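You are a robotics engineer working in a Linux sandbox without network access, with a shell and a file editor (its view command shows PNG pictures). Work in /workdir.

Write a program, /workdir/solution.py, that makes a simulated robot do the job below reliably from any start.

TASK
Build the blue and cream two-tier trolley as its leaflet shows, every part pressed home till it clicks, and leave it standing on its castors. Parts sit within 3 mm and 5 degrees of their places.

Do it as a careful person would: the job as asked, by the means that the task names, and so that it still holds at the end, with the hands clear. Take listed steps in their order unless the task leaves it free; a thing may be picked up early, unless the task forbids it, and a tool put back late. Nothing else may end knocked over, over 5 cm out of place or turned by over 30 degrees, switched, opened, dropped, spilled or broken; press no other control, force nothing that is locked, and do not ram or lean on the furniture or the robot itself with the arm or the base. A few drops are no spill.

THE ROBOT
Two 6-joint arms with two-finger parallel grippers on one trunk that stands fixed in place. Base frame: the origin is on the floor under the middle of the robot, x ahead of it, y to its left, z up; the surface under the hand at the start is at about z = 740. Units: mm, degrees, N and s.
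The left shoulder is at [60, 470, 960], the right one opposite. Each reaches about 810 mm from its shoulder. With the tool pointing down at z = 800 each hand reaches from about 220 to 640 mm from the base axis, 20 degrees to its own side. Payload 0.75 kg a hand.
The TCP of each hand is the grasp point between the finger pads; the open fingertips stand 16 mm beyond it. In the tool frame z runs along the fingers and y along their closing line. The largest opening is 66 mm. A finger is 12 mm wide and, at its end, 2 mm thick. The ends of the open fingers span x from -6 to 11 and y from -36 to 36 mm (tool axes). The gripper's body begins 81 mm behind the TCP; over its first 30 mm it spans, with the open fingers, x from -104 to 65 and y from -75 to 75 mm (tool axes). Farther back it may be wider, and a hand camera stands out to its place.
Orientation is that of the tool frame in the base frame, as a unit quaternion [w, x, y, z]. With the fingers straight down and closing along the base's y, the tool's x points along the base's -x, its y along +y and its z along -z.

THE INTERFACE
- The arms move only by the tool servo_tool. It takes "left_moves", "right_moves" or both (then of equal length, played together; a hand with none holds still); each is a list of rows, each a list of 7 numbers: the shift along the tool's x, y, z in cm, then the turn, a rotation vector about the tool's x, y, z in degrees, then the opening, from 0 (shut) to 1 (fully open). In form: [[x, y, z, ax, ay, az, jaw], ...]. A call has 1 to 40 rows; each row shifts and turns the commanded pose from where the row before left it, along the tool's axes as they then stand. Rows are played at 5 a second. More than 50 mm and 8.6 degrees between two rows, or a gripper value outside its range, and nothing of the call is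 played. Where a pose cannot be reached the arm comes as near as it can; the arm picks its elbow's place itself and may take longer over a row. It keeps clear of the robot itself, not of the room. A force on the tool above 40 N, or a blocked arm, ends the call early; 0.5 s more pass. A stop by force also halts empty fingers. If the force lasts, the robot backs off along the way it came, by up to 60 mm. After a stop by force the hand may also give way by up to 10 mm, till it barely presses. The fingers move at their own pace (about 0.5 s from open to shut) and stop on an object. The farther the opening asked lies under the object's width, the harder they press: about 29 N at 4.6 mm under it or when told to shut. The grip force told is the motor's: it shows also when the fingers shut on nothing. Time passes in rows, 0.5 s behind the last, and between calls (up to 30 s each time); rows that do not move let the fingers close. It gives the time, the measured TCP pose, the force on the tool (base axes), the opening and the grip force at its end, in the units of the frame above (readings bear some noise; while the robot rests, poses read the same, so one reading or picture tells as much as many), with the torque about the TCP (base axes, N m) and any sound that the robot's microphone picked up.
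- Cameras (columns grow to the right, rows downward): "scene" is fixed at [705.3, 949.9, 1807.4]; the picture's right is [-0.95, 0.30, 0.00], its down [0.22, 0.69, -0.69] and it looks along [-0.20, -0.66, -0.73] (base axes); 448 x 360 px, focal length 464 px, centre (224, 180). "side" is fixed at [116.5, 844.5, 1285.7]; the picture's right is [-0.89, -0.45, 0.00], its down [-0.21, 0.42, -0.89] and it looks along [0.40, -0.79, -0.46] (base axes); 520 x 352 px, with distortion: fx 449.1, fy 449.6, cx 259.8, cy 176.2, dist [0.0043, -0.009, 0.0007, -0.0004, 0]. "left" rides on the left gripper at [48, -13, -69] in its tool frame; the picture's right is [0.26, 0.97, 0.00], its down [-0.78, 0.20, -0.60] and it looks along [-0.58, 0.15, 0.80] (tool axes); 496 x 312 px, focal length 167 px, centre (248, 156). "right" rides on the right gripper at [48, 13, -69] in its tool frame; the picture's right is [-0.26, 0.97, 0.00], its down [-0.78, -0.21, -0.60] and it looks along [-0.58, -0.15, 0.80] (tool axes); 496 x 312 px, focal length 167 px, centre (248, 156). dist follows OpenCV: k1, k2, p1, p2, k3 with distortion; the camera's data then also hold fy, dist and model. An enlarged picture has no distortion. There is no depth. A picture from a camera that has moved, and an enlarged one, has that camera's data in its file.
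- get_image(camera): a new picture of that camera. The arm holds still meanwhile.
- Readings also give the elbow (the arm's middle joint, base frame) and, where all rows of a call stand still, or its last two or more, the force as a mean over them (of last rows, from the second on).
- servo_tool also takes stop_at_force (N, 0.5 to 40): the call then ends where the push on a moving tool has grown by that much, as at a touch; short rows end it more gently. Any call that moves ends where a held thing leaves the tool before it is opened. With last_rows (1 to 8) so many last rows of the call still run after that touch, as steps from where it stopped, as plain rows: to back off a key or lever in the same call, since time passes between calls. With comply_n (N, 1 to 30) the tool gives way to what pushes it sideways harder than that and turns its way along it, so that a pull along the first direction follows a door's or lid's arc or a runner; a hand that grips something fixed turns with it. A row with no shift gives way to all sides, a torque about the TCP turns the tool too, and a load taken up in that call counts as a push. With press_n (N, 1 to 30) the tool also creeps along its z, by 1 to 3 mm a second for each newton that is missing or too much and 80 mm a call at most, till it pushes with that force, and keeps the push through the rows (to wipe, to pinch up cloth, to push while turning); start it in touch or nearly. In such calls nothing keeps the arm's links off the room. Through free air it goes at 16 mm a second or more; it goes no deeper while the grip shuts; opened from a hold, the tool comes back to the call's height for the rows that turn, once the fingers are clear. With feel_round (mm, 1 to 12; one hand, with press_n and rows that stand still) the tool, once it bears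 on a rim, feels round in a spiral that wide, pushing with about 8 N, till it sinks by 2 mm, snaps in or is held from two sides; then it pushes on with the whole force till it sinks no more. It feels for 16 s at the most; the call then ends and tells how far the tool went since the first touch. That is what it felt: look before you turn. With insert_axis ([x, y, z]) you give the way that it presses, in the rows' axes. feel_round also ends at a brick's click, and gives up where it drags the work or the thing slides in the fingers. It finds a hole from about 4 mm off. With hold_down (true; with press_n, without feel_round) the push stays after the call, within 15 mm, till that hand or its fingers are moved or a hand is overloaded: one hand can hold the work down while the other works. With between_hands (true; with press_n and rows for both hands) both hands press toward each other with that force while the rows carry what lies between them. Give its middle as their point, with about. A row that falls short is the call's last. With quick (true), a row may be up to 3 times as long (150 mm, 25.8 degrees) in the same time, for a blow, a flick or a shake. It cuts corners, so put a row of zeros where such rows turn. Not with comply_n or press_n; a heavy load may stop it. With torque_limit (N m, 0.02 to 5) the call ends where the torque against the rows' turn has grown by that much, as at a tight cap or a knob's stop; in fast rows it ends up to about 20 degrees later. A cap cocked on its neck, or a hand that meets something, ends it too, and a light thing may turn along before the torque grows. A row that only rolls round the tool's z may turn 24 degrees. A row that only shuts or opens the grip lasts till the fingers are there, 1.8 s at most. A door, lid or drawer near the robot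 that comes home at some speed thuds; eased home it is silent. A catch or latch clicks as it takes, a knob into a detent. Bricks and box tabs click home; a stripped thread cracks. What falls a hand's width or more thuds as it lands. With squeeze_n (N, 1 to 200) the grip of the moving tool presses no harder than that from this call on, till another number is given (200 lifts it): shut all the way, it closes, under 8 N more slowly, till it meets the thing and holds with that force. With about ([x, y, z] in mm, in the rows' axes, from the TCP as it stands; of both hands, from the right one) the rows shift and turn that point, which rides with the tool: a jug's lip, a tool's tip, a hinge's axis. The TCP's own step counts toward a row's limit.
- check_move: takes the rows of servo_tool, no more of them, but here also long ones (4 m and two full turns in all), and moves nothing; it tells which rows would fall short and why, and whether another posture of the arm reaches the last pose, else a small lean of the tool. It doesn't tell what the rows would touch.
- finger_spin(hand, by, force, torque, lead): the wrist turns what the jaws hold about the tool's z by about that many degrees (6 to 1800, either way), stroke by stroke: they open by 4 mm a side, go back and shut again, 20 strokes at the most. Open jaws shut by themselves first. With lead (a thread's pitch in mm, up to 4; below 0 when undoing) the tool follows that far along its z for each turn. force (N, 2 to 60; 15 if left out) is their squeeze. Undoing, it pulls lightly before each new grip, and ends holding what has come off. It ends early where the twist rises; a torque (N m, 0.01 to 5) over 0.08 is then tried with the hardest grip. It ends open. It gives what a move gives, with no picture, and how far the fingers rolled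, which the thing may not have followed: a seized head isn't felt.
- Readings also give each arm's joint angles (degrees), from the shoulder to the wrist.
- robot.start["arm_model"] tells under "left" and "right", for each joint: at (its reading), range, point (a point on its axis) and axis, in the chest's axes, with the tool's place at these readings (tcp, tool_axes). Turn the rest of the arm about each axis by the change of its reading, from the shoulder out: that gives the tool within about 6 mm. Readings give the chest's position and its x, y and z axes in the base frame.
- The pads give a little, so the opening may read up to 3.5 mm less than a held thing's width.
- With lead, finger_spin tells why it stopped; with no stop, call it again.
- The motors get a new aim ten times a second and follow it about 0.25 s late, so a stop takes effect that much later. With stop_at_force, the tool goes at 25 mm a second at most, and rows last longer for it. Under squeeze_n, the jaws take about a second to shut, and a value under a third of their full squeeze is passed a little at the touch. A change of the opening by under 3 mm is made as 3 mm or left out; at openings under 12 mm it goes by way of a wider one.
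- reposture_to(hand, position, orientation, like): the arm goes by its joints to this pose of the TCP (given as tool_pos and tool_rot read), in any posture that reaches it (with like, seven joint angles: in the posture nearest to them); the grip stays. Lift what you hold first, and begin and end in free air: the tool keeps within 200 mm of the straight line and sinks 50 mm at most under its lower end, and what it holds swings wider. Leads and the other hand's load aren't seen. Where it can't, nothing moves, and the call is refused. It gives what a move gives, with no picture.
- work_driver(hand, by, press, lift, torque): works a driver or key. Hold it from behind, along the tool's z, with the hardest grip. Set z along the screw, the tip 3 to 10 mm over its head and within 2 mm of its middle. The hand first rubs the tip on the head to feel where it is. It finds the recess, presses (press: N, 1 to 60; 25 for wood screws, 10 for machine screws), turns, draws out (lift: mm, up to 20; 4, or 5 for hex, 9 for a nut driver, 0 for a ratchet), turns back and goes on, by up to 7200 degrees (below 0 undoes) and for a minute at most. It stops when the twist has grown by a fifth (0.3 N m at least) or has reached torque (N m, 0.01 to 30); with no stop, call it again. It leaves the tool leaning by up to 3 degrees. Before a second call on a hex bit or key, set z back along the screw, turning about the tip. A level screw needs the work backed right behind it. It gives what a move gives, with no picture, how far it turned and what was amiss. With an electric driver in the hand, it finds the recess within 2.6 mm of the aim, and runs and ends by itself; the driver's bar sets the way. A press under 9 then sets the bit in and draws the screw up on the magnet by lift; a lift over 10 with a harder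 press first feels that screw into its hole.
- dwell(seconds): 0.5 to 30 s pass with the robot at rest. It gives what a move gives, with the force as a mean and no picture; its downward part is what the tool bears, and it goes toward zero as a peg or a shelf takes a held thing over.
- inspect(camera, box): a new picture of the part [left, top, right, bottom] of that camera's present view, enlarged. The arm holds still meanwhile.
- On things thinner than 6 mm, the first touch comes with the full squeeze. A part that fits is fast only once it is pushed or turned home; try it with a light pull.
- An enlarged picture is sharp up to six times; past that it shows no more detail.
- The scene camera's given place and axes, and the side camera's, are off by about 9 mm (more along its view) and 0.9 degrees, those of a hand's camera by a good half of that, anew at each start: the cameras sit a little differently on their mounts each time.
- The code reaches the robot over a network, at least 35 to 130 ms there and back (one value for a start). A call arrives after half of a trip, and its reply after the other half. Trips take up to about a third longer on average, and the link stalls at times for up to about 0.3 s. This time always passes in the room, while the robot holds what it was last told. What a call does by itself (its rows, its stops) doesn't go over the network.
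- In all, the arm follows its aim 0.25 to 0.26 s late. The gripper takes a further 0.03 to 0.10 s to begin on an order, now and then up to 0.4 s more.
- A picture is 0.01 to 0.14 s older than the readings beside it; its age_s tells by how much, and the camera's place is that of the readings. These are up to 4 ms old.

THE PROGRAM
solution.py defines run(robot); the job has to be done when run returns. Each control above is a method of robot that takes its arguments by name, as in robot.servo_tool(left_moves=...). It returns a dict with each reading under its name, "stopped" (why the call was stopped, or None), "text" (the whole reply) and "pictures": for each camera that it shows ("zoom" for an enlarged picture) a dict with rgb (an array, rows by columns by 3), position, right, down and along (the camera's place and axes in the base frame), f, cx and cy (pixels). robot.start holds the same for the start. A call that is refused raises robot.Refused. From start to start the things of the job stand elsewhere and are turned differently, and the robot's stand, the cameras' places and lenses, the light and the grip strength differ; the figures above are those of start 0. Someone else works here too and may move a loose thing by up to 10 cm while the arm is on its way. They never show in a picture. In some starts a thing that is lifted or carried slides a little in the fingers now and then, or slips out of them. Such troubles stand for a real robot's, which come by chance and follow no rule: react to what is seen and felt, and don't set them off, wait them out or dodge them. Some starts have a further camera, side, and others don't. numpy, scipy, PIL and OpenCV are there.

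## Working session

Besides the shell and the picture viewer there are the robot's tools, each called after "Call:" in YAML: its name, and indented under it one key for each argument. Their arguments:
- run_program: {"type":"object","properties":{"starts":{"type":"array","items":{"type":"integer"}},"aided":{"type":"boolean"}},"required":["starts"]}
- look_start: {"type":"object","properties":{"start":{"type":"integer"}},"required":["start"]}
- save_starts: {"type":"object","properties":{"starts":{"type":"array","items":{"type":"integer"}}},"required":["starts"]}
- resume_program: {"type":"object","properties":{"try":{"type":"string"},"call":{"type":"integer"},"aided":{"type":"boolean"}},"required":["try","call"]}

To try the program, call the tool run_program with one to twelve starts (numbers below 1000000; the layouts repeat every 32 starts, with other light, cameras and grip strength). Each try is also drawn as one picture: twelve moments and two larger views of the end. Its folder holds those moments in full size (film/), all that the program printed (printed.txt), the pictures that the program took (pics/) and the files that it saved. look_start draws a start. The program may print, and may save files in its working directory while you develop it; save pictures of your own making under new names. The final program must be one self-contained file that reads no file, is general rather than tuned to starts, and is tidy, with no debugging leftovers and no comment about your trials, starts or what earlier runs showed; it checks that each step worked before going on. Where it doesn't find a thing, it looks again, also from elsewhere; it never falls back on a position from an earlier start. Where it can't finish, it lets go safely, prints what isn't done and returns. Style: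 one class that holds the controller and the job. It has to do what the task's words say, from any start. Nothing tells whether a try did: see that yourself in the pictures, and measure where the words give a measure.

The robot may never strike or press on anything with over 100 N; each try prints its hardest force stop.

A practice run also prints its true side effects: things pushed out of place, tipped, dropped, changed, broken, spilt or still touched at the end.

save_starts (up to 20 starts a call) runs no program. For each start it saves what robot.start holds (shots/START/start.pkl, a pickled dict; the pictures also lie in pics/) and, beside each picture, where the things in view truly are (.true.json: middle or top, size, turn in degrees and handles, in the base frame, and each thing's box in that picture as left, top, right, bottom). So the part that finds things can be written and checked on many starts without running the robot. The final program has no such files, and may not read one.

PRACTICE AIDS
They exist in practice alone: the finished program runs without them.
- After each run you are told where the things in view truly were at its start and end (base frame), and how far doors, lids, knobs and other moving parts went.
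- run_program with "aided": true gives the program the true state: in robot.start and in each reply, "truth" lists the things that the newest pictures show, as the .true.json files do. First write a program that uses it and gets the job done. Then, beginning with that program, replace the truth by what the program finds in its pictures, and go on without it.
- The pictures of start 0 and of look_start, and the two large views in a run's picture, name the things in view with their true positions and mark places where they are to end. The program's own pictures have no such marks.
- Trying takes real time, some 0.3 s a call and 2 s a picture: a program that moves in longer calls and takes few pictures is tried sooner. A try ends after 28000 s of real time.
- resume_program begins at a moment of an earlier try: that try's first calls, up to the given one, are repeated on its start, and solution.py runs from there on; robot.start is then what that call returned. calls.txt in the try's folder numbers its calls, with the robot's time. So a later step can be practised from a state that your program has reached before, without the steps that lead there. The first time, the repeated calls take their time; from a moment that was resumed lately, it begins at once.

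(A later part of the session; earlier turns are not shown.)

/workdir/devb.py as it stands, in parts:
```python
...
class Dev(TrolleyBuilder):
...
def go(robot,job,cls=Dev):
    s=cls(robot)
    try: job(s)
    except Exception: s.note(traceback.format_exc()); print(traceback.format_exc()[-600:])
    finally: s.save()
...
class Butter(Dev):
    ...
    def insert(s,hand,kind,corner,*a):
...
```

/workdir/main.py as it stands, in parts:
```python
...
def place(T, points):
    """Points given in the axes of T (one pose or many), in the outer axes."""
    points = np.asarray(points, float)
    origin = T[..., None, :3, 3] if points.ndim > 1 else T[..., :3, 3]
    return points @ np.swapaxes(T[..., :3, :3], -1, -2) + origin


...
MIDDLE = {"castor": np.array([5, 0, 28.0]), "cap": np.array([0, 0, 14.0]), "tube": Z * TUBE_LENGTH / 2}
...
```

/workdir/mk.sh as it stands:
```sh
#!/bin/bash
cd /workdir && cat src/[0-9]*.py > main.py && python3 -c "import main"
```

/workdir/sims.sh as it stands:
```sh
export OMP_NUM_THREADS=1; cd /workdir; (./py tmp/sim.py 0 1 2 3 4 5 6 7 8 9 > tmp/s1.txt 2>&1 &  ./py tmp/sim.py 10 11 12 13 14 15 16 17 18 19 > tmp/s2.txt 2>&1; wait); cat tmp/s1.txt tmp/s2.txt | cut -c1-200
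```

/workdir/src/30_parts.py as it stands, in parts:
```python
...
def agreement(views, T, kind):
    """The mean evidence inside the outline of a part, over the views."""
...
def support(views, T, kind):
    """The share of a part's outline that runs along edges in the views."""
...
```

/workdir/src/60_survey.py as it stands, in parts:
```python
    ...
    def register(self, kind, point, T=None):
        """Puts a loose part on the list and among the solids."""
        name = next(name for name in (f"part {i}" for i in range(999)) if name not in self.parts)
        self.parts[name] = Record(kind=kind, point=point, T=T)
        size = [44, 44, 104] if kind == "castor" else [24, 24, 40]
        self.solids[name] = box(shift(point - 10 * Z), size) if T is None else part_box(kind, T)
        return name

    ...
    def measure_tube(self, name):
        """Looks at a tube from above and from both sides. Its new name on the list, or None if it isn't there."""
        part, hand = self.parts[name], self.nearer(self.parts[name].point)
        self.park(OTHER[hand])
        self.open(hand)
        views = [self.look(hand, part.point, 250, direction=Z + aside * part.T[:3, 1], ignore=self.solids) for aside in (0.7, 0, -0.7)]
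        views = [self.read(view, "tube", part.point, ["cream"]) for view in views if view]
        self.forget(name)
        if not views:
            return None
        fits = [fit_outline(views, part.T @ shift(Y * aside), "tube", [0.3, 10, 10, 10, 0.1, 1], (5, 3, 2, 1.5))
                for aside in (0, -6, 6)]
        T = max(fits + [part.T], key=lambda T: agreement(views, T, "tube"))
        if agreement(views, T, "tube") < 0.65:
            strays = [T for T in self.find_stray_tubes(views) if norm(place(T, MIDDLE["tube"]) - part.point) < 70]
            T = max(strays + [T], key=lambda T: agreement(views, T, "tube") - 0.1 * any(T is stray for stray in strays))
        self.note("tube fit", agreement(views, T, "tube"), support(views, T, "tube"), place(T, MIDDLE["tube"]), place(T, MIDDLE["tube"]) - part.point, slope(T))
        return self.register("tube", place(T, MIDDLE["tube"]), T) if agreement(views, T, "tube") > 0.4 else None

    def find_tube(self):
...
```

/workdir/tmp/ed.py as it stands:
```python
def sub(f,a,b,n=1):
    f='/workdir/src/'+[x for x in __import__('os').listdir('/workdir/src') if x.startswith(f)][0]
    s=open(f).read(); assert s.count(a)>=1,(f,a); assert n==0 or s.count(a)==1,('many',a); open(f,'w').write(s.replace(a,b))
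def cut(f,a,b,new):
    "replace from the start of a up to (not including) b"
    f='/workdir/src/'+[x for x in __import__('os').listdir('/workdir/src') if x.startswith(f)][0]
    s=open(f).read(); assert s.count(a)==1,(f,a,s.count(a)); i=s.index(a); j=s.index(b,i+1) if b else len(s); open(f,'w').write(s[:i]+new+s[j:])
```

```bash
cd /workdir; cat src/50_control.py; cat rep.sh; cat devb.py
```

```text
class TrolleyBuilder:
    """The controller of both arms and the job."""

    def __init__(self, robot):
        self.robot, self.reading = robot, robot.start
        self.arms = {hand: Record(
            shoulder=np.add(robot.start["arm_model"][hand]["point"][1], robot.start["chest position"]),
            offsets=np.zeros(6), base=np.eye(4), eye=camera_mount(hand), command=None, sense=np.ones(6),
            opening=OPENING, hold=None, inside=None, escape=None, load=NO_LOAD,
            gain=np.ones(3, np.float32)) for hand in HANDS}
        self.focal = robot.start["pictures"]["left"]["f"]
        self.solids, self.trays, self.parts = {"platform": box(np.eye(4), PLATFORM)}, {}, {}
        self.fitted = {kind: set() for kind in SHAPES}
        for hand, arm in self.arms.items():
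            arm.base = shift(arm.shoulder)
            self.solids[hand] = box(shift(arm.shoulder - 100 * Z), [200, 200, 260])
        self.snaps, self.stacked, self.site, self.spots = 0, False, None, None
        self.relays, self.awkward = [], []  # where parts were laid down, and where they could not be reached
        self.misses = []  # where a hold failed, and which
        self.random, self.retries = np.random.default_rng(0), 0

    @staticmethod
    def expect(condition, trouble):
        if not condition:
            raise RuntimeError(trouble)

    # ------------------------------------------------------------ readings and kinematics

    def call(self, control, **arguments):
        self.reading = getattr(self.robot, control)(**arguments)
        for line in self.reading["text"].splitlines():
            if line.startswith("heard"):
                self.snaps += line.count("snap") + line.count("click") - line.count("pop")
        return not self.reading["stopped"]

    def joints(self, hand):
        """The joint readings, sharpened by the finer reading of the tool's place."""
        q = np.delete(self.reading[hand + "_joint angles"], 2) * JOINT_SIGN[hand]
        miss = self.reading[hand + "_tool_pos"] - self.arms[hand].shoulder - chain(q)[2][:3, 3]
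        return q + np.linalg.pinv(jacobian(q, np.zeros(3)), 1e-2) @ miss

    def forward(self, hand, q):
        arm = self.arms[hand]
        return arm.base @ chain(q + arm.offsets)[2]

    def pose(self, hand):
        return self.forward(hand, self.joints(hand))

    def width(self, hand):
        return self.reading[hand + "_grip_width"]

    def inverse(self, hand, T, near=None):
        """Joint angles for tool poses, with the wrist nearest to a posture; nan where there are none."""
        arm = self.arms[hand]
        near = self.joints(hand) if near is None else near
        both = np.array([unchain(inv(arm.base) @ T, flip) - arm.offsets for flip in (1, -1)])
        both[~allowed(both)] = np.nan
        way = np.nan_to_num(np.abs(both - near).sum(-1), nan=np.inf)
        return np.where((way[0] <= way[1])[..., None], both[0], both[1])

    # ------------------------------------------------------------ room

    def body(self, hand, q, opening=None, load=None):
        """Centres and radii of the spheres that cover the forearm, the hand and its load."""
        arm = self.arms[hand]
        spheres = np.r_[hand_spheres(hand, self.width(hand) if opening is None else opening),
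                        arm.load if load is None else load]
        elbow, wrist, T = chain(q + arm.offsets)
        along = np.linspace(0, 1, 7)[:, None]
        forearm = place(arm.base, wrist[..., None, :] * (1 - along) + elbow[..., None, :] * along)
        return (np.concatenate([place(arm.base @ T, spheres[:, :3]), forearm], -2),
                np.r_[spheres[:, 3], np.full(7, 45)])

    def room(self, hand, q, opening=None, load=None, ignore=(), more=None):
        """The gap that each posture leaves to the table, the things on it, the other arm and more solids."""
        gap = np.full(len(q), -np.inf)
        valid = ~np.isnan(q).any(-1)
        if not valid.any():
            return gap
        centres, radii = self.body(hand, q[valid], opening, load)
        least = np.full(centres.shape[:2], 100.0) if "table" in ignore else centres[..., 2] - TABLE + 3
        low, high = centres.min(0), centres.max(0)
        for name, solid in {**self.solids, **(more or {})}.items():
            close = box_distance(solid, (low + high) / 2) - norm(high - low) / 2 - radii < 30
            if name not in ignore and close.any():
                least[:, close] = np.minimum(least[:, close], box_distance(solid, centres[:, close]))
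        if "arm" not in ignore:
            others, sizes = self.body(OTHER[hand], self.joints(OTHER[hand]))
            apart, index = cKDTree(others).query(centres[:, ::3], distance_upper_bound=150)
            least[:, ::3] = np.minimum(least[:, ::3], apart - np.r_[sizes, 0][index] - 25)
        gap[valid] = np.minimum((least - radii).min(-1), 30)
        return gap

    def way_room(self, hand, a, b, margin):
        """Whether the straight way between two postures is free; its ends may be tighter."""
        steps = int(np.abs((b - a) * [3, 3, 2, 1, 1, 0.7]).max() / 4) + 3
        gap = self.room(hand, np.linspace(a, b, steps))
        ramp = np.arange(steps) * 2.0
        return (gap >= np.minimum(margin, np.minimum(gap[0] + ramp, gap[-1] + ramp[::-1]) - 2)).all()

    def detours(self, hand, q, margin):
        """Postures in free air that the arm can go to straight from q."""
        T = self.forward(hand, q)
        x, y, z, back = grid((0, -50), (0, 70 * SIDE[hand]), (0, 50, 140), (0, 90))[:, 1:]
        moves = frame(p=np.c_[x, y, z]) @ T @ shift(-np.outer(back, Z))
        if margin < 10:
            moves = np.r_[moves, shift(self.random.normal(size=(30, 3)) * 35) @ T @ frame(rot(self.random.normal(size=(30, 3)) * 10))]
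        options = np.r_[self.inverse(hand, moves, q), [self.home(hand)],
                        q + self.random.normal(size=(20, 6)) * [15, 15, 15, 20, 25, 20] - [0, 20, 0, 0, 0, 0]]
        options = options[allowed(options) & (np.abs(options[:, 4]) > 10) & (self.room(hand, options) > margin / 2)]
        return [via for via in options if self.way_room(hand, q, via, margin)]

    def route(self, hand, start, goal):
        """Postures that lead to the goal through free air, or None. It grows ways from both ends until two meet."""
        outward, inward, tried = [[start]], [[goal]], set()
        for margin in np.repeat([12, 6, 2, -2], 4):
            lengths = [np.array([norm(np.diff(way, axis=0)).sum() for way in ways]) for ways in (outward, inward)]
            gaps = norm(np.array([way[-1] for way in outward])[:, None] - [way[-1] for way in inward])
            order = zip(*np.unravel_index(np.argsort(np.add.outer(*lengths) + 1.2 * gaps, axis=None), gaps.shape))
            for a, b in [pair for pair in order if (*pair, margin) not in tried][:80]:
                tried.add((a, b, margin))
                if self.way_room(hand, outward[a][-1], inward[b][-1], margin):
                    return outward[a][1:] + inward[b][::-1]
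            for ways in (outward, inward):
                way = ways[self.random.integers(len(ways))]
                ways += [way + [via] for via in self.detours(hand, way[-1], margin)]
        return None

    def effort(self, hand, ways):
        """The strain of following each way, a row of tool poses, with the better bend of the wrist."""
        arm = self.arms[hand]
        return np.min([strain(unchain(inv(arm.base) @ ways, flip) - arm.offsets).max(-1) for flip in (1, -1)], 0)

    def plan(self, hand, ways, cost=0, margin=0, **room):
        """The best of several ways, each a row of tool poses, that the arm can follow; or None.

        The more often a step has failed, the more chance has a say.
        """
        arm = self.arms[hand]
        q = np.concatenate([unchain(inv(arm.base) @ ways, flip) - arm.offsets for flip in (1, -1)])
        cost = (np.tile(cost + 7 * self.retries * self.random.random(len(ways)), 2) + strain(q).max(1)
                + 0.02 * np.abs(q[:, 0] - self.joints(hand)).sum(1))
        cost[np.isnan(cost) | (np.abs(q - np.roll(q, 1, 1))[:, 1:] > 50).any((1, 2))] = np.inf
        order, best = np.argsort(cost)[:np.isfinite(cost).sum()], None
        for some in np.array_split(order, len(order) * q.shape[1] // 150 + 1):
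            if len(some) == 0 or (best and cost[some[0]] > best.cost):
                break
            gap = self.room(hand, q[some].reshape(-1, 6), **room).reshape(len(some), -1) - margin
            tight = 20 * np.exp(-np.abs(gap.min(1)) / 3) + 20 * np.exp(-np.abs(gap[:, 0]) / 5)
            total = np.where(gap.min(1) > 0, cost[some] + tight, np.inf)
            i = some[total.argmin()]
            if total.min() < (best.cost if best else np.inf):
                best = Record(hand=hand, index=i % len(ways), poses=ways[i % len(ways)], q=q[i], cost=total.min())
        return best

    # ------------------------------------------------------------ motion

    @staticmethod
    def home(hand):
        return np.array([-15.0 * SIDE[hand], -25, 105, 0, 85, 0])

    def swing(self, hand, q):
        """Goes straight through joint space, and so learns again what the arm is commanded to."""
        arm = self.arms[hand]
        sense = np.tanh((q - self.joints(hand)) / 0.3)
        command = command_for(q, sense)
        T = chain(command)[2]
        done = self.call("reposture_to", hand=hand, position=(T[:3, 3] + arm.shoulder).tolist(),
                         orientation=np.roll(Rotation.from_matrix(T[:3, :3]).as_quat(), 1).tolist(),
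                         like=np.insert(command * JOINT_SIGN[hand], 2, 0).tolist())
        arm.command, arm.sense = command if done else None, sense
        return done

    def travel(self, hand, goal):
        """Takes the hand through free air to a posture. False if there is no way or something stopped it."""
        pending = self.route(hand, self.joints(hand), goal)
        if not pending:
            legs = [self.route(hand, self.joints(hand), self.home(hand)), self.route(hand, self.home(hand), goal)]
            pending = all(legs) and legs[0] + legs[1]
        for _ in range(40 if pending else 0):
            try:
                if not self.swing(hand, pending[0]):
                    break
                pending.pop(0)
                if not pending:
                    return True
            except self.robot.Refused:
                start = self.joints(hand)
                share = min((0.5, 0.35, 0.65), key=lambda s: abs(start[4] + s * (pending[0] - start)[4]) < 12)
                pending.insert(0, start + share * (pending[0] - start))
        return False

    def park(self, *hands):
        """Takes the hands out of the way; if one is hemmed in, it goes after the other."""
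        for hand in hands * 2:
            if np.abs(self.joints(hand) - self.home(hand)).max() > 5:
                self.travel(hand, self.home(hand))
        self.expect(all(np.abs(self.joints(hand) - self.home(hand)).max() < 10 for hand in hands), "an arm is hemmed in")

    def play(self, commands, **options):
        """Plays equally long lists of joint commands, each from the arm's present one. False if stopped."""
        q = np.array([[self.arms[hand].command, *commands[hand]] for hand in commands])
        needed = np.r_[True, (np.abs(np.diff(q, axis=1))[..., :3] > 0.1).any((0, 2))] | (np.arange(q.shape[1]) % 2 == 0)
        needed[-1] = True
        aims = chain(q[:, needed])[2]
        steps = inv(aims[:, :-1]) @ aims[:, 1:]
        turns = norm(rotvec(steps[..., :3, :3].reshape(-1, 3, 3))).reshape(steps.shape[:2])
        parts = np.maximum(turns / 5, norm(steps[..., :3, 3]) / 25).max(0).astype(int) + 1
        rows = {}
        for hand, moves in zip(commands, steps):
            pieces = [np.r_[[np.eye(4)], between(np.eye(4), move, n)] for move, n in zip(moves, parts)]
            moves = np.concatenate([inv(p[:-1]) @ p[1:] for p in pieces] + [[np.eye(4)] * 2])
            rows[hand] = np.c_[moves[:, :3, 3] / 10, rotvec(moves[:, :3, :3]),
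                               np.full(len(moves), self.arms[hand].opening / OPENING)].tolist()
        done = all(self.call("servo_tool", **{h + "_moves": rows[h][first:first + 40] for h in rows}, **options)
                   for first in range(0, parts.sum() + 2, 40))
        for hand in commands:
            self.arms[hand].command = commands[hand][-1] if done else None
        return done

    def follow(self, paths, forces=None, point=None, **options):
        """Takes one or both hands through equally long lists of poses. False if the call was stopped.

        With forces, a point of the tool exerts one of them at each pose. Wherever a joint turns round,
        a row of its own first takes up the joint's friction. Poses beyond the reach are drawn in.
        """
        commands = {}
        for hand, poses in paths.items():
            arm, q = self.arms[hand], self.joints(hand)
            if arm.command is None:
                self.swing(hand, q)
            last, drift = arm.command, np.clip(arm.command - command_for(q, arm.sense), -1.5, 1.5)
            commands[hand] = []
            for i, T in enumerate(inv(arm.base) @ poses):
                wrist = place(T, -HAND * Z)
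                T = shift(unit(wrist) * min(REACH - norm(wrist), 0)) @ T
                goal = min((unchain(T, flip) - arm.offsets for flip in (1, -1)), key=lambda g: np.abs(g - q).sum())
                sense = np.where(np.abs(goal - q) > STILL, np.sign(goal - q), arm.sense)
                load = 0 if forces is None else torques(goal + arm.offsets, point, forces[i])
                before, after = command_for(goal, arm.sense, load) + drift, command_for(goal, sense, load) + drift
                commands[hand] += [last + after - before, after]
                last, q, arm.sense = after, goal, sense
        return self.play(commands, **options)

    def glide(self, goals, step=10, **options):
        """Moves one or both hands along straight lines, by about step mm a row."""
        ways = [inv(self.pose(hand)) @ T for hand, T in goals.items()]
        n = int(max(max(norm(T[:3, 3]) / step, norm(rotvec(T[:3, :3])) / 4) for T in ways)) + 1
        return self.follow({hand: between(self.pose(hand), T, n) for hand, T in goals.items()}, **options)

    def eased(self, hand, T, point, weights):
        """A pose that brings a point of the tool to its place at T, and spares the stiff joints a reversal.

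        The weights tell how many mm a degree about each of the tool's axes is worth.
        """
        q = self.joints(hand)
        moves = inv(self.pose(hand)) @ np.r_[self.forward(hand, q + 0.01 * np.eye(6)), [T]]
        effects = np.c_[place(moves, point) - point, rotvec(moves[:, :3, :3]) * weights]
        options = []
        for free in product((1, 0), repeat=3):
            J = effects[:6].T / 0.01 * [*free, 1, 1, 1]
            change = np.linalg.solve(J.T @ J + 0.02 * np.eye(6), J.T @ effects[6])
            turned = (change * self.arms[hand].sense < -STILL)[:3]
            options.append((norm(J @ change - effects[6]) ** 2 + turned @ [0.4, 1.2, 1.2], change))
        return self.forward(hand, q + min(options, key=lambda option: option[0])[1])

    def creep(self, hand, poses, point, weights=0.6):
        """Takes a point of the tool through close poses, with a fresh reading before each."""
        return all(self.follow({hand: [self.eased(hand, T, point, weights)]}, comply_n=30) for T in poses)

    def settle(self, hand, T, point=np.zeros(3), tolerance=0.4, weights=0.6):
        """Glides to a pose in free air and corrects what is left over. False if it doesn't get there."""
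        def miss():
            left = inv(T) @ self.pose(hand)
            return np.hypot(norm(place(left, point) - point), weights / 2 * norm(rotvec(left[:3, :3])))

        if miss() > 4 and not self.glide({hand: T}, 6, comply_n=30):
            return False
        for _ in range(5):
            if not tolerance < miss() < 15 or not self.creep(hand, [T], point, weights):
                break
        return miss() < 5

    def grip(self, hands, opening, **options):
        """Opens or shuts the fingers of a hand, or of several, to an opening in mm."""
        hands = [hands] if hands in HANDS else hands
        for hand in hands:
            self.arms[hand].opening = opening
        self.call("servo_tool", **{h + "_moves": [[0] * 6 + [opening / OPENING]] * 2 for h in hands}, **options)

    # ------------------------------------------------------------ looking

    def picture(self, hand, target=None, size=None):
        """A picture from a hand; with a target, enlarged to take in size mm around it."""
        self.call("dwell", seconds=0.5)
        q = self.joints(hand)
        T = self.forward(hand, q) @ self.arms[hand].eye
        if target is None:
            reply = self.robot.get_image(camera=hand)
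        else:
            p = place(inv(T), target)
            half = IMAGE_SIZE / 2 * np.clip(size * self.focal / p[2] / IMAGE_SIZE[1], 1 / 6, 1)
            middle = np.clip(IMAGE_SIZE / 2 + self.focal * p[:2] / p[2], half, IMAGE_SIZE - half)
            reply = self.robot.inspect(camera=hand, box=[int(v) for v in (*middle - half, *middle + half)])
        shot = reply["pictures"][hand if target is None else "zoom"]
        return Record(rgb=shot["rgb"] * self.arms[hand].gain, f=shot["f"], centre=np.array([shot["cx"], shot["cy"]]),
                      T=T, q=q, hand=hand, fingers=[(self.pose(each), self.width(each)) for each in HANDS])

    def covered(self, view, names=()):
        """The pixels that show a finger or one of the named solids."""
        mask = np.zeros(view.rgb.shape[:2], np.uint8)
        for (tool, opening), side, sections in product(view.fingers, (1, -1), zip(FINGER, FINGER[1:])):
            points = place(tool, [[x, side * (opening / 2 + y), z] for z, *span, thick in sections
                                  for x, y in product(span, (-1, thick))])
            if place(inv(view.T), points)[:, 2].max() > 40:
                paint(mask, project(view, points))
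        for name in set(names) & set(self.solids):
            ends = corners(self.solids[name], 1)
            points = (ends[:, None, None] + (ends[:, None] - ends[:, None, None]) * np.linspace(0, 1, 12)[:, None])
            points = points.reshape(-1, 3)
            points = points[place(inv(view.T), points)[:, 2] > 40]
            if len(points):
                paint(mask, project(view, points))
        return mask > 0

    def hidden(self, hand, eyes, target, ignore=()):
        """Whether a solid or the other hand stands between each eye and the target."""
        way = unit(eyes - target)[:, None] * np.arange(10, 150, 5)[:, None] + target
        centres, radii = self.body(OTHER[hand], self.joints(OTHER[hand]), load=NO_LOAD)
        blocked = (norm(way[:, :, None] - centres) < radii).any((1, 2))
        for name, solid in self.solids.items():
            if name not in ignore:
                blocked |= (box_distance(solid, way) < 4).any(1)
        return blocked

    def viewpoints(self, hand, target, distance, direction=Z, ignore=(), avoid=()):
        """Yields free postures whose camera sees the target from about that direction and distance."""
        arm = self.arms[hand]
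        bearing = heading(target - arm.shoulder)
        yaw, tilt, roll, far = grid(range(-90, 91, 30), (-30, -15, 0, 15, 30, 45, 60), (-60, -30, 0, 30, 60),
                                    (1, 1.3, 1.7))
        R = pointing(bearing + yaw, tilt, roll)
        sight = R @ unit([-0.25, 0.08 * SIDE[hand], 0.97])
        eyes = target - sight * (distance * far)[:, None]
        q = self.inverse(hand, frame(R, eyes - R @ arm.eye[:3, 3]))
        cost = (np.degrees(np.arccos(np.clip(-sight @ unit(direction), -1, 1))) + 50 * (far - 1)
                + 0.04 * np.abs(q - self.joints(hand)).sum(1) + 0.08 * np.abs(q[:, 3]) + 200 * (np.abs(q[:, 4]) < 15))
        for view in avoid:
            cost += 90 * np.clip(1 - norm(unit(view.T[:3, 3] - target) + sight) / 0.65, 0, 1)
        order = np.argsort(cost)[:np.isfinite(cost).sum()]
        for some in np.array_split(order, len(order) // 40 + 1):
            good = some[(self.room(hand, q[some]) > 20) & ~self.hidden(hand, eyes[some], target, ignore)]
            yield from q[good[:1]]

    def look(self, hand, target, distance, size=None, **wishes):
        """Goes to a viewpoint and takes a picture there; None if it gets to none."""
        for _, q in zip(range(3), self.viewpoints(hand, np.asarray(target, float), distance, **wishes)):
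            if self.travel(hand, q):
                return self.picture(hand, target if size else None, size)
        return None

    def look_round(self, count, hand, target, distance, size=None, **wishes):
        """Up to so many pictures of a target, from different sides."""
        views = []
        for _ in range(count):
            view = self.look(hand, target, distance, size, avoid=views, **wishes)
            views += [view] if view else []
        return views
#!/bin/bash
# rep.sh RUN [regex] [width]
for d in /workdir/runs/$1_start*; do echo "== $(basename $d)"; grep -E "${2:-TROUBLE|Error|real}" $d/notes.txt | cut -c1-${3:-110}; done
import sys,pickle,time,traceback,os
from main import *
np.set_printoptions(precision=2,suppress=True,linewidth=190)
class Spy:
    def __init__(s,robot): s._r=robot; s.start=robot.start; s.Refused=robot.Refused; s.calls=[]; s.truth=None; s.n=0
    def __getattr__(s,n):
        def f(**k):
            s.n+=1
            try: r=getattr(s._r,n)(**k)
            except s.Refused as e: s.n-=1; s.owner.note('REFUSED',n,e,np.array(k.get('like',0))); raise
            if r.get('pictures'): s.truth=r.get('truth')
            if r.get('stopped'): s.owner.note('STOPPED',n,r['stopped'])
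            ex=[l for l in r['text'].split('\n') if n not in('get_image','inspect') and not l.startswith(('left','right','chest','t:','truth','stops so far'))]
            if ex: s.owner.note('TEXT',ex)
            return r
        return f
class Dev(TrolleyBuilder):
    def __init__(s,robot):
        spy=Spy(robot); spy.owner=s; s.views=[]; s.plays=[]; s.tag=''; s.out=open('notes.txt','w'); s.t0=time.time()
        if robot.start['t']>0: spy.start=pickle.load(open('/workdir/shots/0/start.pkl','rb'))
        super().__init__(spy); s.reading=spy.start=robot.start
    def note(s,*a):
        if a[0]=='TROUBLE' and not isinstance(a[1],RuntimeError): a=(*a,traceback.format_exc())
        print('[%d t%.0f v%d]'%(s.robot.n,s.reading['t'],len(s.views)),*[round(float(x),2) if isinstance(x,(float,np.floating)) else x for x in a],file=s.out,flush=True)
    def picture(s,*a,**k):
        V=super().picture(*a,**k); V.truth=s.robot.truth; V.tag=next(n for n in[f.name for f in traceback.extract_stack()[-2::-1]] if n not in('look','look_round','<genexpr>')); V.n=s.robot.n; V.solids=dict(s.solids); s.views.append(V)
        if len(s.views)>75: W=s.views[-75]; W.rgb=np.clip(W.rgb+.5,0,255).astype(np.uint8); [vars(W).pop(k,0) for k in('evidence','covered','edges')]
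        return V
    def play(s,commands,**k):
        pre={h:(s.joints(h),s.arms[h].command) for h in commands}; r=super().play(commands,**k)
        for h in commands: s.plays.append((s.robot.n,sys._getframe(2).f_code.co_name+'/'+sys._getframe(3).f_code.co_name,h,*pre[h],np.array(commands[h]),s.joints(h),s.arms[h].sense.copy()))
        return r
    def state(s): return {k:v for k,v in s.__dict__.items() if k not in('robot','reading','views','out','t0','tag','plays')}
    def save(s):
        pickle.dump(dict(log=[Record(**{**{k:v for k,v in vars(V).items() if k not in('evidence','covered','edges')},'rgb':np.clip(V.rgb+.5,0,255).astype(np.uint8)}) for V in s.views],plays=s.plays,state=s.state(),start=s.robot.start),open('log.pkl','wb'))
        s.note('real %.0f s cpu %.0f s'%(time.time()-s.t0,time.process_time()))
    def mark(s,name): s.note('MARK',name,s.snaps)
def go(robot,job,cls=Dev):
    s=cls(robot)
    try: job(s)
    except Exception: s.note(traceback.format_exc()); print(traceback.format_exc()[-600:])
    finally: s.save()
def castor_truth(L,near):
    c=min((t for t in L if t['name']=='blue castor'),key=lambda t:norm(np.array(t['centre'])-near)); p=np.array(c['centre'])
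    sw=min((t for t in L if 'swivel' in t['name']),key=lambda t:norm(np.array(t['pivot'])-p)); wh=[t for t in L if t['name']==sw['name'].replace('swivel','wheel')][0]
    z=unit(sw['axis']); d=np.array(wh['pivot'])-p; z=z*np.sign(z@d); x=unit(np.cross(wh['axis'],z)); x=x*np.sign(x@d)
    R=np.c_[x,np.cross(z,x),z]; return frame(R,(p-9*z+wh['pivot']-R@[8.5,0,36.3])/2)
def load(run):
    D=pickle.load(open('/workdir/runs/'+run+'/log.pkl','rb')); s=TrolleyBuilder.__new__(TrolleyBuilder); s.__dict__.update(D['state']); s.reading=D['start']; s.awkward=[]; s.retries=0
    for V in D['log']: V.rgb=V.rgb.astype(np.float32)
    return s,D['log']
def overlay(V,T,kind,edges=True):
    im=np.clip(255*(np.clip(V.rgb,0,255)/255)**.6,0,255).astype(np.uint8).copy()
    if edges and hasattr(V,'edges'):
        for u,v in V.edges: cv2.circle(im,(int(u),int(v)),1,(0,255,0),-1)
    for T in (T if isinstance(T,list) else [T]):
        for piece in SHAPES[kind]:
            hull=cv2.convexHull(np.round((np.clip(project(V,place(T,piece)),-4000,4000)-.5)*8).astype(np.int32)); cv2.polylines(im,[hull],True,(255,0,0),1,cv2.LINE_AA,shift=3)
    return im
def resume(s,run,n):
    import glob
    keep=dict(s.solids)
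    s.__dict__.update(pickle.load(open(glob.glob('/workdir/runs/%s/state_*_%d.pkl'%(run,n))[0],'rb'))); s.robot.n=n
    for k,v in keep.items(): s.solids.setdefault(k,v)
class Loud(Dev):
    def creep(s,hand,poses,point,*a,**k):
        for T in poses:
            r=super().creep(hand,[T],point,*a,**k); s.note('  creep',place(s.pose(hand),point)-place(T,point),rotvec((inv(T)@s.pose(hand))[:3,:3]),s.arms[hand].sense.round().astype(int),s.reading[hand+'_ft_force'])
            if not r: return r
        return True
class Butter(Dev):
    "opens the fingers over the trays, to practise the recovery"
    todo={('castor',1):'blue',('castor',3):'cream',('tube',2):'blue',('cap',3):'cream',('cap',1):'cream'}
    def insert(s,hand,kind,corner,*a):
        s.todo=dict(s.todo); tray=s.todo.pop((kind,corner),None)
        if tray:
            rng=np.random.default_rng(int(s.reading['t']*1000)); s.park(OTHER[hand])
            for _ in range(20):
                p=place(s.trays[tray],rng.uniform(-1,1,3)*[125,65,0]); p[2]=s.ground(tray)+rng.uniform(45,90)
                R=rot(rng.normal(size=3)*15)@about(2,YAWS)
                way=s.plan(hand,(frame(R,p)@inv(s.arms[hand].inside))[:,None])
                if way and way.cost<60: break
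            if way:
                s.carry(hand,way.q[0]); s.note('DROP',kind,tray,p); s.grip(hand,55); s.call('dwell',seconds=1); s.grip(hand,0); raise RuntimeError('dropped for practice')
        return super().insert(hand,kind,corner,*a)
```

```bash
cd /workdir; grep -h "tube fit" runs/05[5-9]_*/notes.txt runs/060_*/notes.txt | awk '{print $6, $7}' | sort -k2 -n | head -30; grep -h "tube fit" runs/05[5-9]_*/notes.txt runs/060_*/notes.txt | wc -l; cat final.py; sed -n 1,60p src/10_math.py
```

```text
-0.91 0.0
-0.94 0.0
-0.96 0.0
0.35 0.0
0.21 0.01
0.37 0.01
-0.66 0.02
0.07 0.02
0.45 0.02
-0.04 0.03
-0.16 0.03
-0.27 0.03
0.4 0.03
0.44 0.03
0.49 0.03
-0.36 0.04
0.35 0.05
-0.19 0.06
0.0 0.07
-0.27 0.08
0.85 0.08
0.9 0.08
0.63 0.1
0.93 0.12
0.59 0.13
0.61 0.13
0.62 0.13
-0.06 0.14
-0.21 0.15
0.62 0.15
197
"""main.py -> final program (dev-only lines removed)"""
import ast,sys,re
src=open('/workdir/main.py').read()
tree=ast.parse(src); drop=set()
for n in ast.walk(tree):
    if isinstance(n,ast.Expr) and isinstance(n.value,ast.Call) and isinstance(n.value.func,ast.Attribute) and n.value.func.attr in('note','mark'):
        drop|=set(range(n.lineno,n.end_lineno+1))
    if isinstance(n,ast.FunctionDef) and n.name=='note':
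        drop|=set(range(n.lineno,n.end_lineno+2))
lines=[l for i,l in enumerate(src.split('\n'),1) if i not in drop and not l.rstrip().endswith('# note')]
out='\n'.join(lines).replace(' or self.always_watch','')
out=re.sub(r'\n\n\n+(    )',r'\n\n\1',out)
out=re.sub(r'\n+def run\(robot\)','\n\n\ndef run(robot)',out)
compile(out,'solution','exec')
assert 'note' not in re.sub(r'""".*?"""','',out,flags=re.S), 'note left'
open(sys.argv[1] if len(sys.argv)>1 else '/workdir/solution.py','w').write(out)
print(len(out.split('\n')),'lines, longest',max(map(len,out.split('\n'))))
"""Builds the two-tier trolley: castors, turn over, tubes, upper tray, end caps.

Lengths are in mm, angles in degrees and forces in N; a pose is a 4 x 4 matrix.
The arms calibrate themselves on the pinwheel pattern of the blue tray, and all
places are measured in the frame that results, with the table top at TABLE.
"""
from itertools import product
from types import SimpleNamespace as Record

import cv2
import numpy as np
from scipy.spatial import cKDTree
from scipy.spatial.transform import Rotation

X, Y, Z = np.eye(3)
HANDS = ("left", "right")
SIDE = {"left": 1, "right": -1}
OTHER = {"left": "right", "right": "left"}
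TABLE = 740.0


# ---------------------------------------------------------------- geometry

def rot(vector):
    return Rotation.from_rotvec(np.asarray(vector, float), degrees=True).as_matrix()


def rotvec(R):
    return Rotation.from_matrix(R).as_rotvec(degrees=True)


def about(axis, angle):
    """Rotation matrices about coordinate axis 0, 1 or 2."""
    angle = np.radians(angle)
    R = np.zeros(np.shape(angle) + (3, 3))
    i, j = (axis + 1) % 3, (axis + 2) % 3
    R[..., axis, axis] = 1
    R[..., i, i] = R[..., j, j] = np.cos(angle)
    R[..., j, i] = np.sin(angle)
    R[..., i, j] = -np.sin(angle)
    return R


def norm(v):
    return np.linalg.norm(v, axis=-1)


def unit(v):
    return np.asarray(v, float) / norm(v)[..., None]


def heading(v):
    return np.degrees(np.arctan2(v[..., 1], v[..., 0]))


def frame(R=np.eye(3), p=(0, 0, 0)):
    R, p = np.asarray(R, float), np.asarray(p, float)
    T = np.zeros(np.broadcast_shapes(R.shape[:-2], p.shape[:-1]) + (4, 4))
    T[..., :3, :3], T[..., :3, 3], T[..., 3, 3] = R, p, 1
    return T
```

```bash
cd /workdir; grep "tube fit" runs/05[5-9]_*/notes.txt runs/060_*/notes.txt | awk '$6>0.4 && $7<0.45' | sed 's#runs/##; s#/notes.txt##' | cut -c1-170
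```

```text
055_start32:[572 t804 v96] tube fit 0.84 0.33 [532.04 253.93 762.02] [-1.96 -0.07  0.02] 0.03
055_start32:[834 t1213 v128] tube fit 0.83 0.44 [531.98 300.17 762.13] [-2.02  0.17  0.13] -0.02
055_start32:[1091 t1616 v160] tube fit 0.82 0.42 [532.92 346.32 762.04] [-1.08  2.32  0.04] -0.01
055_start32:[1342 t2011 v192] tube fit 0.86 0.37 [530.68 391.53 762.09] [-1.32  1.53  0.09] 0.0
055_start33:[1083 t1577 v168] tube fit 0.74 0.44 [607.31 412.75 762.23] [-0.69  0.75  0.23] -0.06
055_start38:[886 t1364 v144] tube fit 0.9 0.29 [ 469.27 -298.08  746.2 ] [ 1.27 -2.08 -0.  ] 0.03
055_start38:[1598 t2602 v238] tube fit 0.73 0.4 [575.55 317.59 762.32] [-2.45 -0.41  0.32] 0.03
055_start41:[627 t915 v104] tube fit 0.64 0.37 [625.53 133.71 762.39] [-2.47 -0.29  0.39] -0.04
055_start41:[887 t1351 v138] tube fit 0.65 0.37 [623.52 180.3  762.34] [-2.48  0.3   0.34] 0.01
055_start41:[1012 t1530 v158] tube fit 0.72 0.44 [622.11 227.32 762.21] [-1.89 -0.68  0.21] 0.06
055_start41:[1274 t1966 v190] tube fit 0.71 0.43 [620.85 272.14 762.09] [-1.15  0.14  0.09] 0.07
055_start41:[1510 t2381 v222] tube fit 0.75 0.43 [482.36 317.04 746.48] [ 0.36 -0.96  0.28] -0.08
055_start41:[1869 t2846 v310] tube fit 0.5 0.26 [367.58 115.27 762.04] [-2.42 -2.73  0.04] -0.02
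055_start41:[1951 t2945 v332] tube fit 0.55 0.29 [373.88 112.33 762.03] [-0.12 -1.67  0.03] -0.01
055_start41:[2011 t3021 v346] tube fit 0.55 0.26 [374.4  111.52 762.02] [-1.6  -0.48  0.02] 0.01
055_start41:[2069 t3094 v360] tube fit 0.48 0.26 [367.58 113.84 762.03] [-0.42 -0.16  0.03] -0.01
055_start41:[2128 t3170 v374] tube fit 0.55 0.21 [373.92 109.93 762.01] [-2.08 -0.07  0.01] 0.0
056_start34:[712 t1002 v131] tube fit 0.74 0.41 [548.7  279.11 762.35] [-1.3  -0.89  0.35] -0.06
056_start34:[777 t1103 v140] tube fit 0.72 0.44 [553.22 324.7  762.22] [-2.78  0.7   0.22] -0.01
056_start34:[905 t1286 v158] tube fit 0.72 0.44 [560.43 416.3  762.29] [-1.57  2.3   0.29] -0.04
056_start35:[815 t1156 v136] tube fit 0.72 0.43 [599.08 428.23 762.26] [1.08 0.23 0.26] 0.02
056_start39:[657 t952 v117] tube fit 0.79 0.42 [607.19 287.76 762.18] [-0.81 -0.24  0.18] 0.04
056_start39:[786 t1133 v143] tube fit 0.72 0.3 [600.22 333.35 762.27] [-1.78  1.35  0.27] -0.06
056_start39:[851 t1232 v152] tube fit 0.85 0.08 [ 304.17 -347.44  746.19] [ 1.17  2.56 -0.01] -0.01
056_start39:[900 t1302 v161] tube fit 0.75 0.3 [593.12 378.08 762.33] [-2.88  0.08  0.33] -0.08
056_start39:[959 t1384 v170] tube fit 0.77 0.39 [585.95 423.7  762.27] [-4.05  1.7   0.27] -0.02
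056_start42:[647 t944 v117] tube fit 0.8 0.4 [571.56 337.52 762.21] [-0.44 -0.48  0.21] -0.02
056_start42:[708 t1038 v126] tube fit 0.8 0.43 [582.85 381.25 762.24] [ 0.85 -0.75  0.24] -0.01
056_start42:[778 t1145 v135] tube fit 0.81 0.39 [594.1  424.8  762.21] [ 2.1  -1.2   0.21] 0.02
056_start42:[825 t1214 v144] tube fit 0.76 0.44 [607.57 468.54 762.16] [-2.43  0.54  0.16] 0.02
056_start45:[781 t1088 v141] tube fit 0.74 0.39 [534.58 259.57 762.28] [-1.42 -0.43  0.28] -0.03
056_start45:[857 t1198 v150] tube fit 0.74 0.38 [528.23 304.4  762.34] [0.23 0.4  0.34] -0.02
056_start45:[923 t1291 v159] tube fit 0.64 0.38 [521.59 349.52 762.37] [-2.41 -0.48  0.37] -0.03
056_start45:[979 t1369 v168] tube fit 0.66 0.36 [515.54 394.91 762.36] [-2.46  0.91  0.36] -0.07
057_start42:[625 t916 v113] tube fit 0.75 0.43 [571.18 337.62 762.28] [-0.82 -0.38  0.28] -0.03
057_start42:[690 t1020 v122] tube fit 0.75 0.41 [582.98 382.46 762.3 ] [0.98 0.46 0.3 ] -0.01
057_start42:[759 t1125 v131] tube fit 0.75 0.43 [594.71 425.69 762.26] [ 0.71 -0.31  0.26] 0.01
057_start43:[720 t1062 v132] tube fit 0.7 0.44 [575.68 266.81 762.16] [-2.32  0.81  0.16] 0.03
057_start46:[896 t1248 v158] tube fit 0.61 0.44 [565.9  287.71 762.21] [-0.1  -0.29  0.21] 0.02
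057_start47:[603 t822 v109] tube fit 0.85 0.26 [590.32 270.83 762.  ] [ 0.32 -1.17  0.  ] -0.0
057_start47:[714 t987 v125] tube fit 0.86 0.27 [572.62 312.8  762.01] [-1.38 -1.2   0.01] 0.01
057_start47:[780 t1084 v134] tube fit 0.84 0.27 [554.77 354.86 762.03] [-1.23  0.86  0.03] -0.0
057_start47:[835 t1158 v143] tube fit 0.82 0.32 [536.68 396.15 762.17] [-1.32  0.15  0.17] -0.07
057_start48:[685 t953 v125] tube fit 0.58 0.3 [526.92 354.71 762.21] [-1.08  0.71  0.21] 0.02
057_start48:[750 t1049 v134] tube fit 0.64 0.19 [510.86 443.34 762.  ] [-11.14  43.34   0.  ] 0.0
057_start48:[818 t1150 v143] tube fit 0.6 0.32 [500.92 488.25 762.  ] [-13.08  44.25   0.  ] 0.0
057_start48:[913 t1273 v163] tube fit 0.47 0.3 [518.23 399.98 762.27] [ 0.23 -0.02  0.27] -0.01
057_start49:[954 t1396 v168] tube fit 0.81 0.2 [566.87 302.72 762.15] [0.87 0.72 0.15] -0.02
057_start49:[1016 t1496 v176] tube fit 0.8 0.22 [563.65 348.74 762.13] [-0.35  0.74  0.13] -0.05
057_start49:[1082 t1599 v185] tube fit 0.84 0.28 [555.57 394.07 762.13] [-0.43  2.07  0.13] -0.03
057_start49:[1136 t1678 v194] tube fit 0.68 0.19 [547.2  439.23 762.04] [-2.8   3.23  0.04] -0.0
057_start50:[668 t947 v117] tube fit 0.62 0.44 [497.66 302.7  762.25] [-2.34 -1.3   0.25] -0.01
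057_start50:[800 t1150 v135] tube fit 0.58 0.42 [495.22 392.88 762.28] [-0.78 -1.12  0.28] 0.02
057_start51:[756 t1044 v138] tube fit 0.85 0.36 [591.36 151.98 762.15] [-2.64 -2.02  0.15] -0.03
057_start51:[815 t1135 v146] tube fit 0.81 0.38 [577.85 196.82 762.07] [-2.15  0.82  0.07] 0.02
057_start51:[880 t1231 v155] tube fit 0.83 0.35 [562.36 240.17 762.14] [-1.64  2.17  0.14] -0.02
057_start51:[929 t1298 v164] tube fit 0.85 0.41 [546.95 281.21 762.16] [0.95 1.21 0.16] -0.01
058_start66:[724 t1018 v131] tube fit 0.67 0.31 [552. 280. 762.] [0. 0. 0.] 0.0
058_start68:[949 t1349 v175] tube fit 0.72 0.32 [578.88 309.   762.3 ] [-1.12 -1.    0.3 ] -0.04
058_start68:[1033 t1470 v188] tube fit 0.7 0.34 [571.49 354.62 762.4 ] [-0.51  0.62  0.4 ] -0.02
058_start68:[1134 t1619 v202] tube fit 0.68 0.34 [565.5  399.56 762.36] [-2.5  -0.44  0.36] -0.08
058_start69:[699 t1022 v128] tube fit 0.78 0.41 [525.2  186.65 762.15] [-0.8  -1.35  0.15] -0.01
058_start69:[773 t1137 v139] tube fit 0.75 0.29 [521.87 232.54 762.25] [-0.13  0.54  0.25] -0.07
058_start69:[850 t1254 v150] tube fit 0.74 0.33 [519.07 277.19 762.28] [-0.93 -0.81  0.28] -0.04
058_start69:[917 t1346 v163] tube fit 0.64 0.39 [516.42 322.2  762.31] [-1.58  0.2   0.31] -0.06
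058_start76:[765 t1058 v140] tube fit 0.7 0.35 [510.56 201.72 762.28] [ 0.56 -2.28  0.28] -0.02
058_start76:[851 t1179 v153] tube fit 0.66 0.39 [510.6  248.17 762.24] [0.6  0.17 0.24] -0.02
058_start76:[924 t1287 v164] tube fit 0.75 0.42 [519.8  293.83 762.41] [-0.2   1.83  0.41] -0.05
058_start78:[1005 t1409 v171] tube fit 0.67 0.43 [541.37 248.89 762.27] [-0.63 -3.11  0.27] -0.02
058_start78:[1106 t1548 v188] tube fit 0.64 0.42 [565.31 286.63 762.24] [-0.69 -1.37  0.24] 0.01
058_start79:[855 t1205 v156] tube fit 0.93 0.12 [ 297.09 -323.56  746.29] [ 0.09 -3.56  0.09] -0.05
058_start79:[986 t1378 v182] tube fit 0.5 0.4 [537.26 396.32 762.2 ] [-0.74  0.32  0.2 ] 0.02
058_start80:[719 t1014 v127] tube fit 0.67 0.31 [526.76 354.25 762.19] [-1.24  0.25  0.19] -0.0
058_start80:[821 t1159 v144] tube fit 0.57 0.31 [516.8 398.7 762.3] [-1.2  0.7  0.3] 0.0
058_start80:[905 t1277 v157] tube fit 0.69 0.36 [509.44 443.23 762.27] [-0.56  1.23  0.27] 0.01
058_start80:[971 t1368 v170] tube fit 0.7 0.39 [501.75 487.86 762.33] [-2.25 -0.14  0.33] -0.02
059_start64:[636 t900 v120] tube fit 0.64 0.34 [532.   254.05 762.25] [-2.   -1.95  0.25] -0.03
059_start64:[715 t1013 v133] tube fit 0.61 0.32 [531.93 298.22 762.29] [-2.07 -1.78  0.29] -0.02
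059_start64:[798 t1131 v146] tube fit 0.64 0.4 [532.37 344.33 762.33] [-1.63 -1.67  0.33] 0.01
059_start67:[850 t1245 v148] tube fit 0.71 0.41 [600.5  428.27 762.33] [0.5  0.27 0.33] -0.01
059_start70:[721 t1018 v129] tube fit 0.8 0.35 [586.05 181.25 762.08] [-1.95 -0.75  0.08] -0.01
059_start70:[805 t1136 v142] tube fit 0.75 0.36 [582.83 227.07 762.08] [-1.17  1.07  0.08] 0.03
059_start70:[891 t1253 v155] tube fit 0.73 0.29 [579.13 272.48 762.2 ] [-0.87  2.48  0.2 ] -0.0
059_start70:[963 t1356 v168] tube fit 0.73 0.31 [575.56 317.84 762.28] [-2.44  1.84  0.28] -0.04
059_start71:[788 t1082 v149] tube fit 0.81 0.39 [607.52 287.36 762.19] [-0.48 -0.64  0.19] 0.02
059_start71:[866 t1201 v160] tube fit 0.78 0.35 [600.64 332.58 762.34] [-1.36  0.58  0.34] -0.06
059_start71:[951 t1318 v173] tube fit 0.78 0.36 [593.65 377.05 762.37] [-0.35  1.05  0.37] -0.07
059_start71:[1002 t1387 v182] tube fit 0.8 0.38 [587.95 421.94 762.24] [-2.05 -0.06  0.24] -0.03
059_start72:[749 t1081 v131] tube fit 0.67 0.43 [524.6  321.86 762.36] [-1.4  -0.14  0.36] -0.01
059_start74:[644 t940 v117] tube fit 0.74 0.4 [570.78 337.91 762.32] [-1.22 -0.09  0.32] 0.03
059_start74:[725 t1057 v130] tube fit 0.75 0.42 [582.25 381.32 762.32] [ 0.25 -0.68  0.32] 0.05
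059_start74:[813 t1185 v143] tube fit 0.78 0.42 [593.99 424.73 762.32] [-0.01 -1.27  0.32] 0.02
059_start74:[858 t1250 v152] tube fit 0.74 0.42 [606.22 467.88 762.3 ] [-1.78 -0.12  0.3 ] -0.03
060_start100:[3076 t3793 v811] tube fit 0.77 0.23 [578.89 310.09 762.21] [0.89 0.09 0.21] -0.03
060_start100:[3156 t3913 v822] tube fit 0.75 0.21 [570.96 354.61 762.35] [-1.04  0.61  0.35] -0.02
060_start100:[3255 t4058 v840] tube fit 0.9 0.08 [ 345.  -110.   746.2] [0. 0. 0.] 0.0
060_start100:[3320 t4150 v852] tube fit 0.75 0.25 [567.06 399.9  762.32] [-2.94 -0.1   0.32] -0.09
060_start100:[3370 t4218 v861] tube fit 0.8 0.31 [559.38 444.35 762.31] [-0.62  0.35  0.31] 0.01
060_start100:[3573 t4456 v918] tube fit 0.84 0.42 [684.27 284.25 746.27] [1.63 1.31 0.07] -0.01
060_start100:[3646 t4553 v934] tube fit 0.82 0.17 [485.  220.  746.2] [0. 0. 0.] 0.0
060_start81:[1427 t1984 v276] tube fit 0.71 0.2 [562. 302. 762.] [0. 0. 0.] 0.0
060_start81:[1509 t2107 v287] tube fit 0.71 0.28 [558.1  349.14 762.2 ] [-1.9   1.14  0.2 ] -0.06
060_start81:[1634 t2293 v309] tube fit 0.82 0.28 [554.82 394.69 762.06] [-1.18  2.69  0.06] -0.0
060_start81:[1712 t2406 v322] tube fit 0.76 0.28 [548.02 438.46 762.06] [0.02 2.46 0.06] -0.0
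060_start81:[1802 t2519 v343] tube fit 0.9 0.15 [ 490.  -390.   746.2] [0. 0. 0.] 0.0
060_start82:[1895 t2512 v446] tube fit 0.59 0.39 [497.04 302.76 762.27] [-0.96 -1.24  0.27] -0.0
060_start82:[1976 t2630 v459] tube fit 0.63 0.29 [496.62 393.14 762.  ] [-1.38 43.14  0.  ] 0.0
060_start82:[2063 t2752 v477] tube fit 0.52 0.36 [495.72 347.98 762.23] [-0.28 -2.02  0.23] 0.01
060_start82:[2148 t2874 v490] tube fit 0.64 0.44 [495.   438.71 762.  ] [-3.   44.71  0.  ] 0.0
060_start82:[2474 t3280 v575] tube fit 0.6 0.16 [ 242.81 -460.51  746.2 ] [-3.19  1.49 -0.  ] -0.01
060_start82:[2530 t3348 v590] tube fit 0.61 0.13 [ 242.76 -461.09  746.19] [-0.05 -0.58 -0.01] -0.01
060_start82:[2594 t3428 v605] tube fit 0.59 0.13 [ 242.7  -460.51  746.2 ] [-0.06  0.58  0.01] -0.03
060_start82:[2649 t3496 v620] tube fit 0.62 0.15 [ 242.34 -460.89  746.19] [-0.37 -0.38 -0.01] -0.03
060_start82:[2712 t3574 v635] tube fit 0.62 0.13 [ 242.18 -460.22  746.2 ] [-0.16  0.67  0.  ] -0.05
060_start82:[2776 t3654 v650] tube fit 0.63 0.1 [ 242.18 -460.22  746.2 ] [0. 0. 0.] -0.05
060_start97:[1555 t2115 v294] tube fit 0.63 0.38 [606.16 367.99 762.25] [-1.84 -0.01  0.25] -0.0
060_start97:[1635 t2227 v307] tube fit 0.7 0.44 [607.1  458.76 762.  ] [-0.9  46.76  0.  ] 0.0
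060_start97:[1769 t2391 v338] tube fit 0.74 0.35 [611.67  17.69 746.21] [ 1.67 -0.31  0.01] 0.01
060_start97:[1822 t2450 v352] tube fit 0.74 0.35 [611.67  17.69 746.21] [0. 0. 0.] 0.01
060_start97:[1875 t2514 v366] tube fit 0.44 0.03 [372.  -28.  746.2] [0. 0. 0.] 0.0
060_start97:[1929 t2578 v380] tube fit 0.49 0.03 [372.  -28.  746.2] [0. 0. 0.] 0.0
060_start97:[2038 t2710 v408] tube fit 0.45 0.02 [373.29 -27.96 746.2 ] [ 1.29  0.04 -0.  ] -0.0
060_start97:[2103 t2789 v425] tube fit 0.72 0.34 [611.67  17.69 746.21] [0. 0. 0.] 0.01
```

```bash
cd /workdir; ./py - <<'E'
from ed import *
sub('60','''        return self.register("tube", place(T, MIDDLE["tube"]), T) if agreement(views, T, "tube") > 0.4 else None
''','''        point, inside = place(T, MIDDLE["tube"]), agreement(views, T, "tube")
        on_table = point[0] > self.spots[:, 0].min() - 35
        return self.register("tube", point, T) if on_table and inside > max(0.4, 0.6 - support(views, T, "tube")) else None
''')
E
./mk.sh; bash sims.sh
```

```text
0 ok moves 6 stuck 0 jumps 0 11s
1 ok moves 7 stuck 0 jumps 0 11s
2 ok moves 7 stuck 0 jumps 0 11s
3 ok moves 5 stuck 0 jumps 0 12s
4 ok moves 8 stuck 3 jumps 0 13s
5 ok moves 6 stuck 0 jumps 0 11s
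6 ok moves 6 stuck 0 jumps 0 12s
7 ok moves 10 stuck 1 jumps 0 15s
8 ok moves 8 stuck 0 jumps 0 12s
9 ok moves 7 stuck 0 jumps 0 9s
10 ok moves 5 stuck 0 jumps 0 8s
11 ok moves 6 stuck 0 jumps 0 10s
12 ok moves 5 stuck 1 jumps 0 10s
13 ok moves 7 stuck 1 jumps 0 11s
14 ok moves 4 stuck 0 jumps 0 10s
15 ok moves 6 stuck 0 jumps 0 11s
16 ok moves 5 stuck 0 jumps 0 12s
17 ok moves 7 stuck 0 jumps 0 13s
18 ok moves 7 stuck 0 jumps 0 11s
19 ok moves 8 stuck 4 jumps 0 12s
```

```bash
cd /workdir; cat > solution.py <<'E'
import sys; sys.path.insert(0,'/workdir')
from devb import *
def run(robot): go(robot,Dev.build,Dev)
E
rm -rf src_061; cp -r src src_061; df -h /workdir | tail -1
```

```text
/dev/vda        252G   15G   67G  19% /
```

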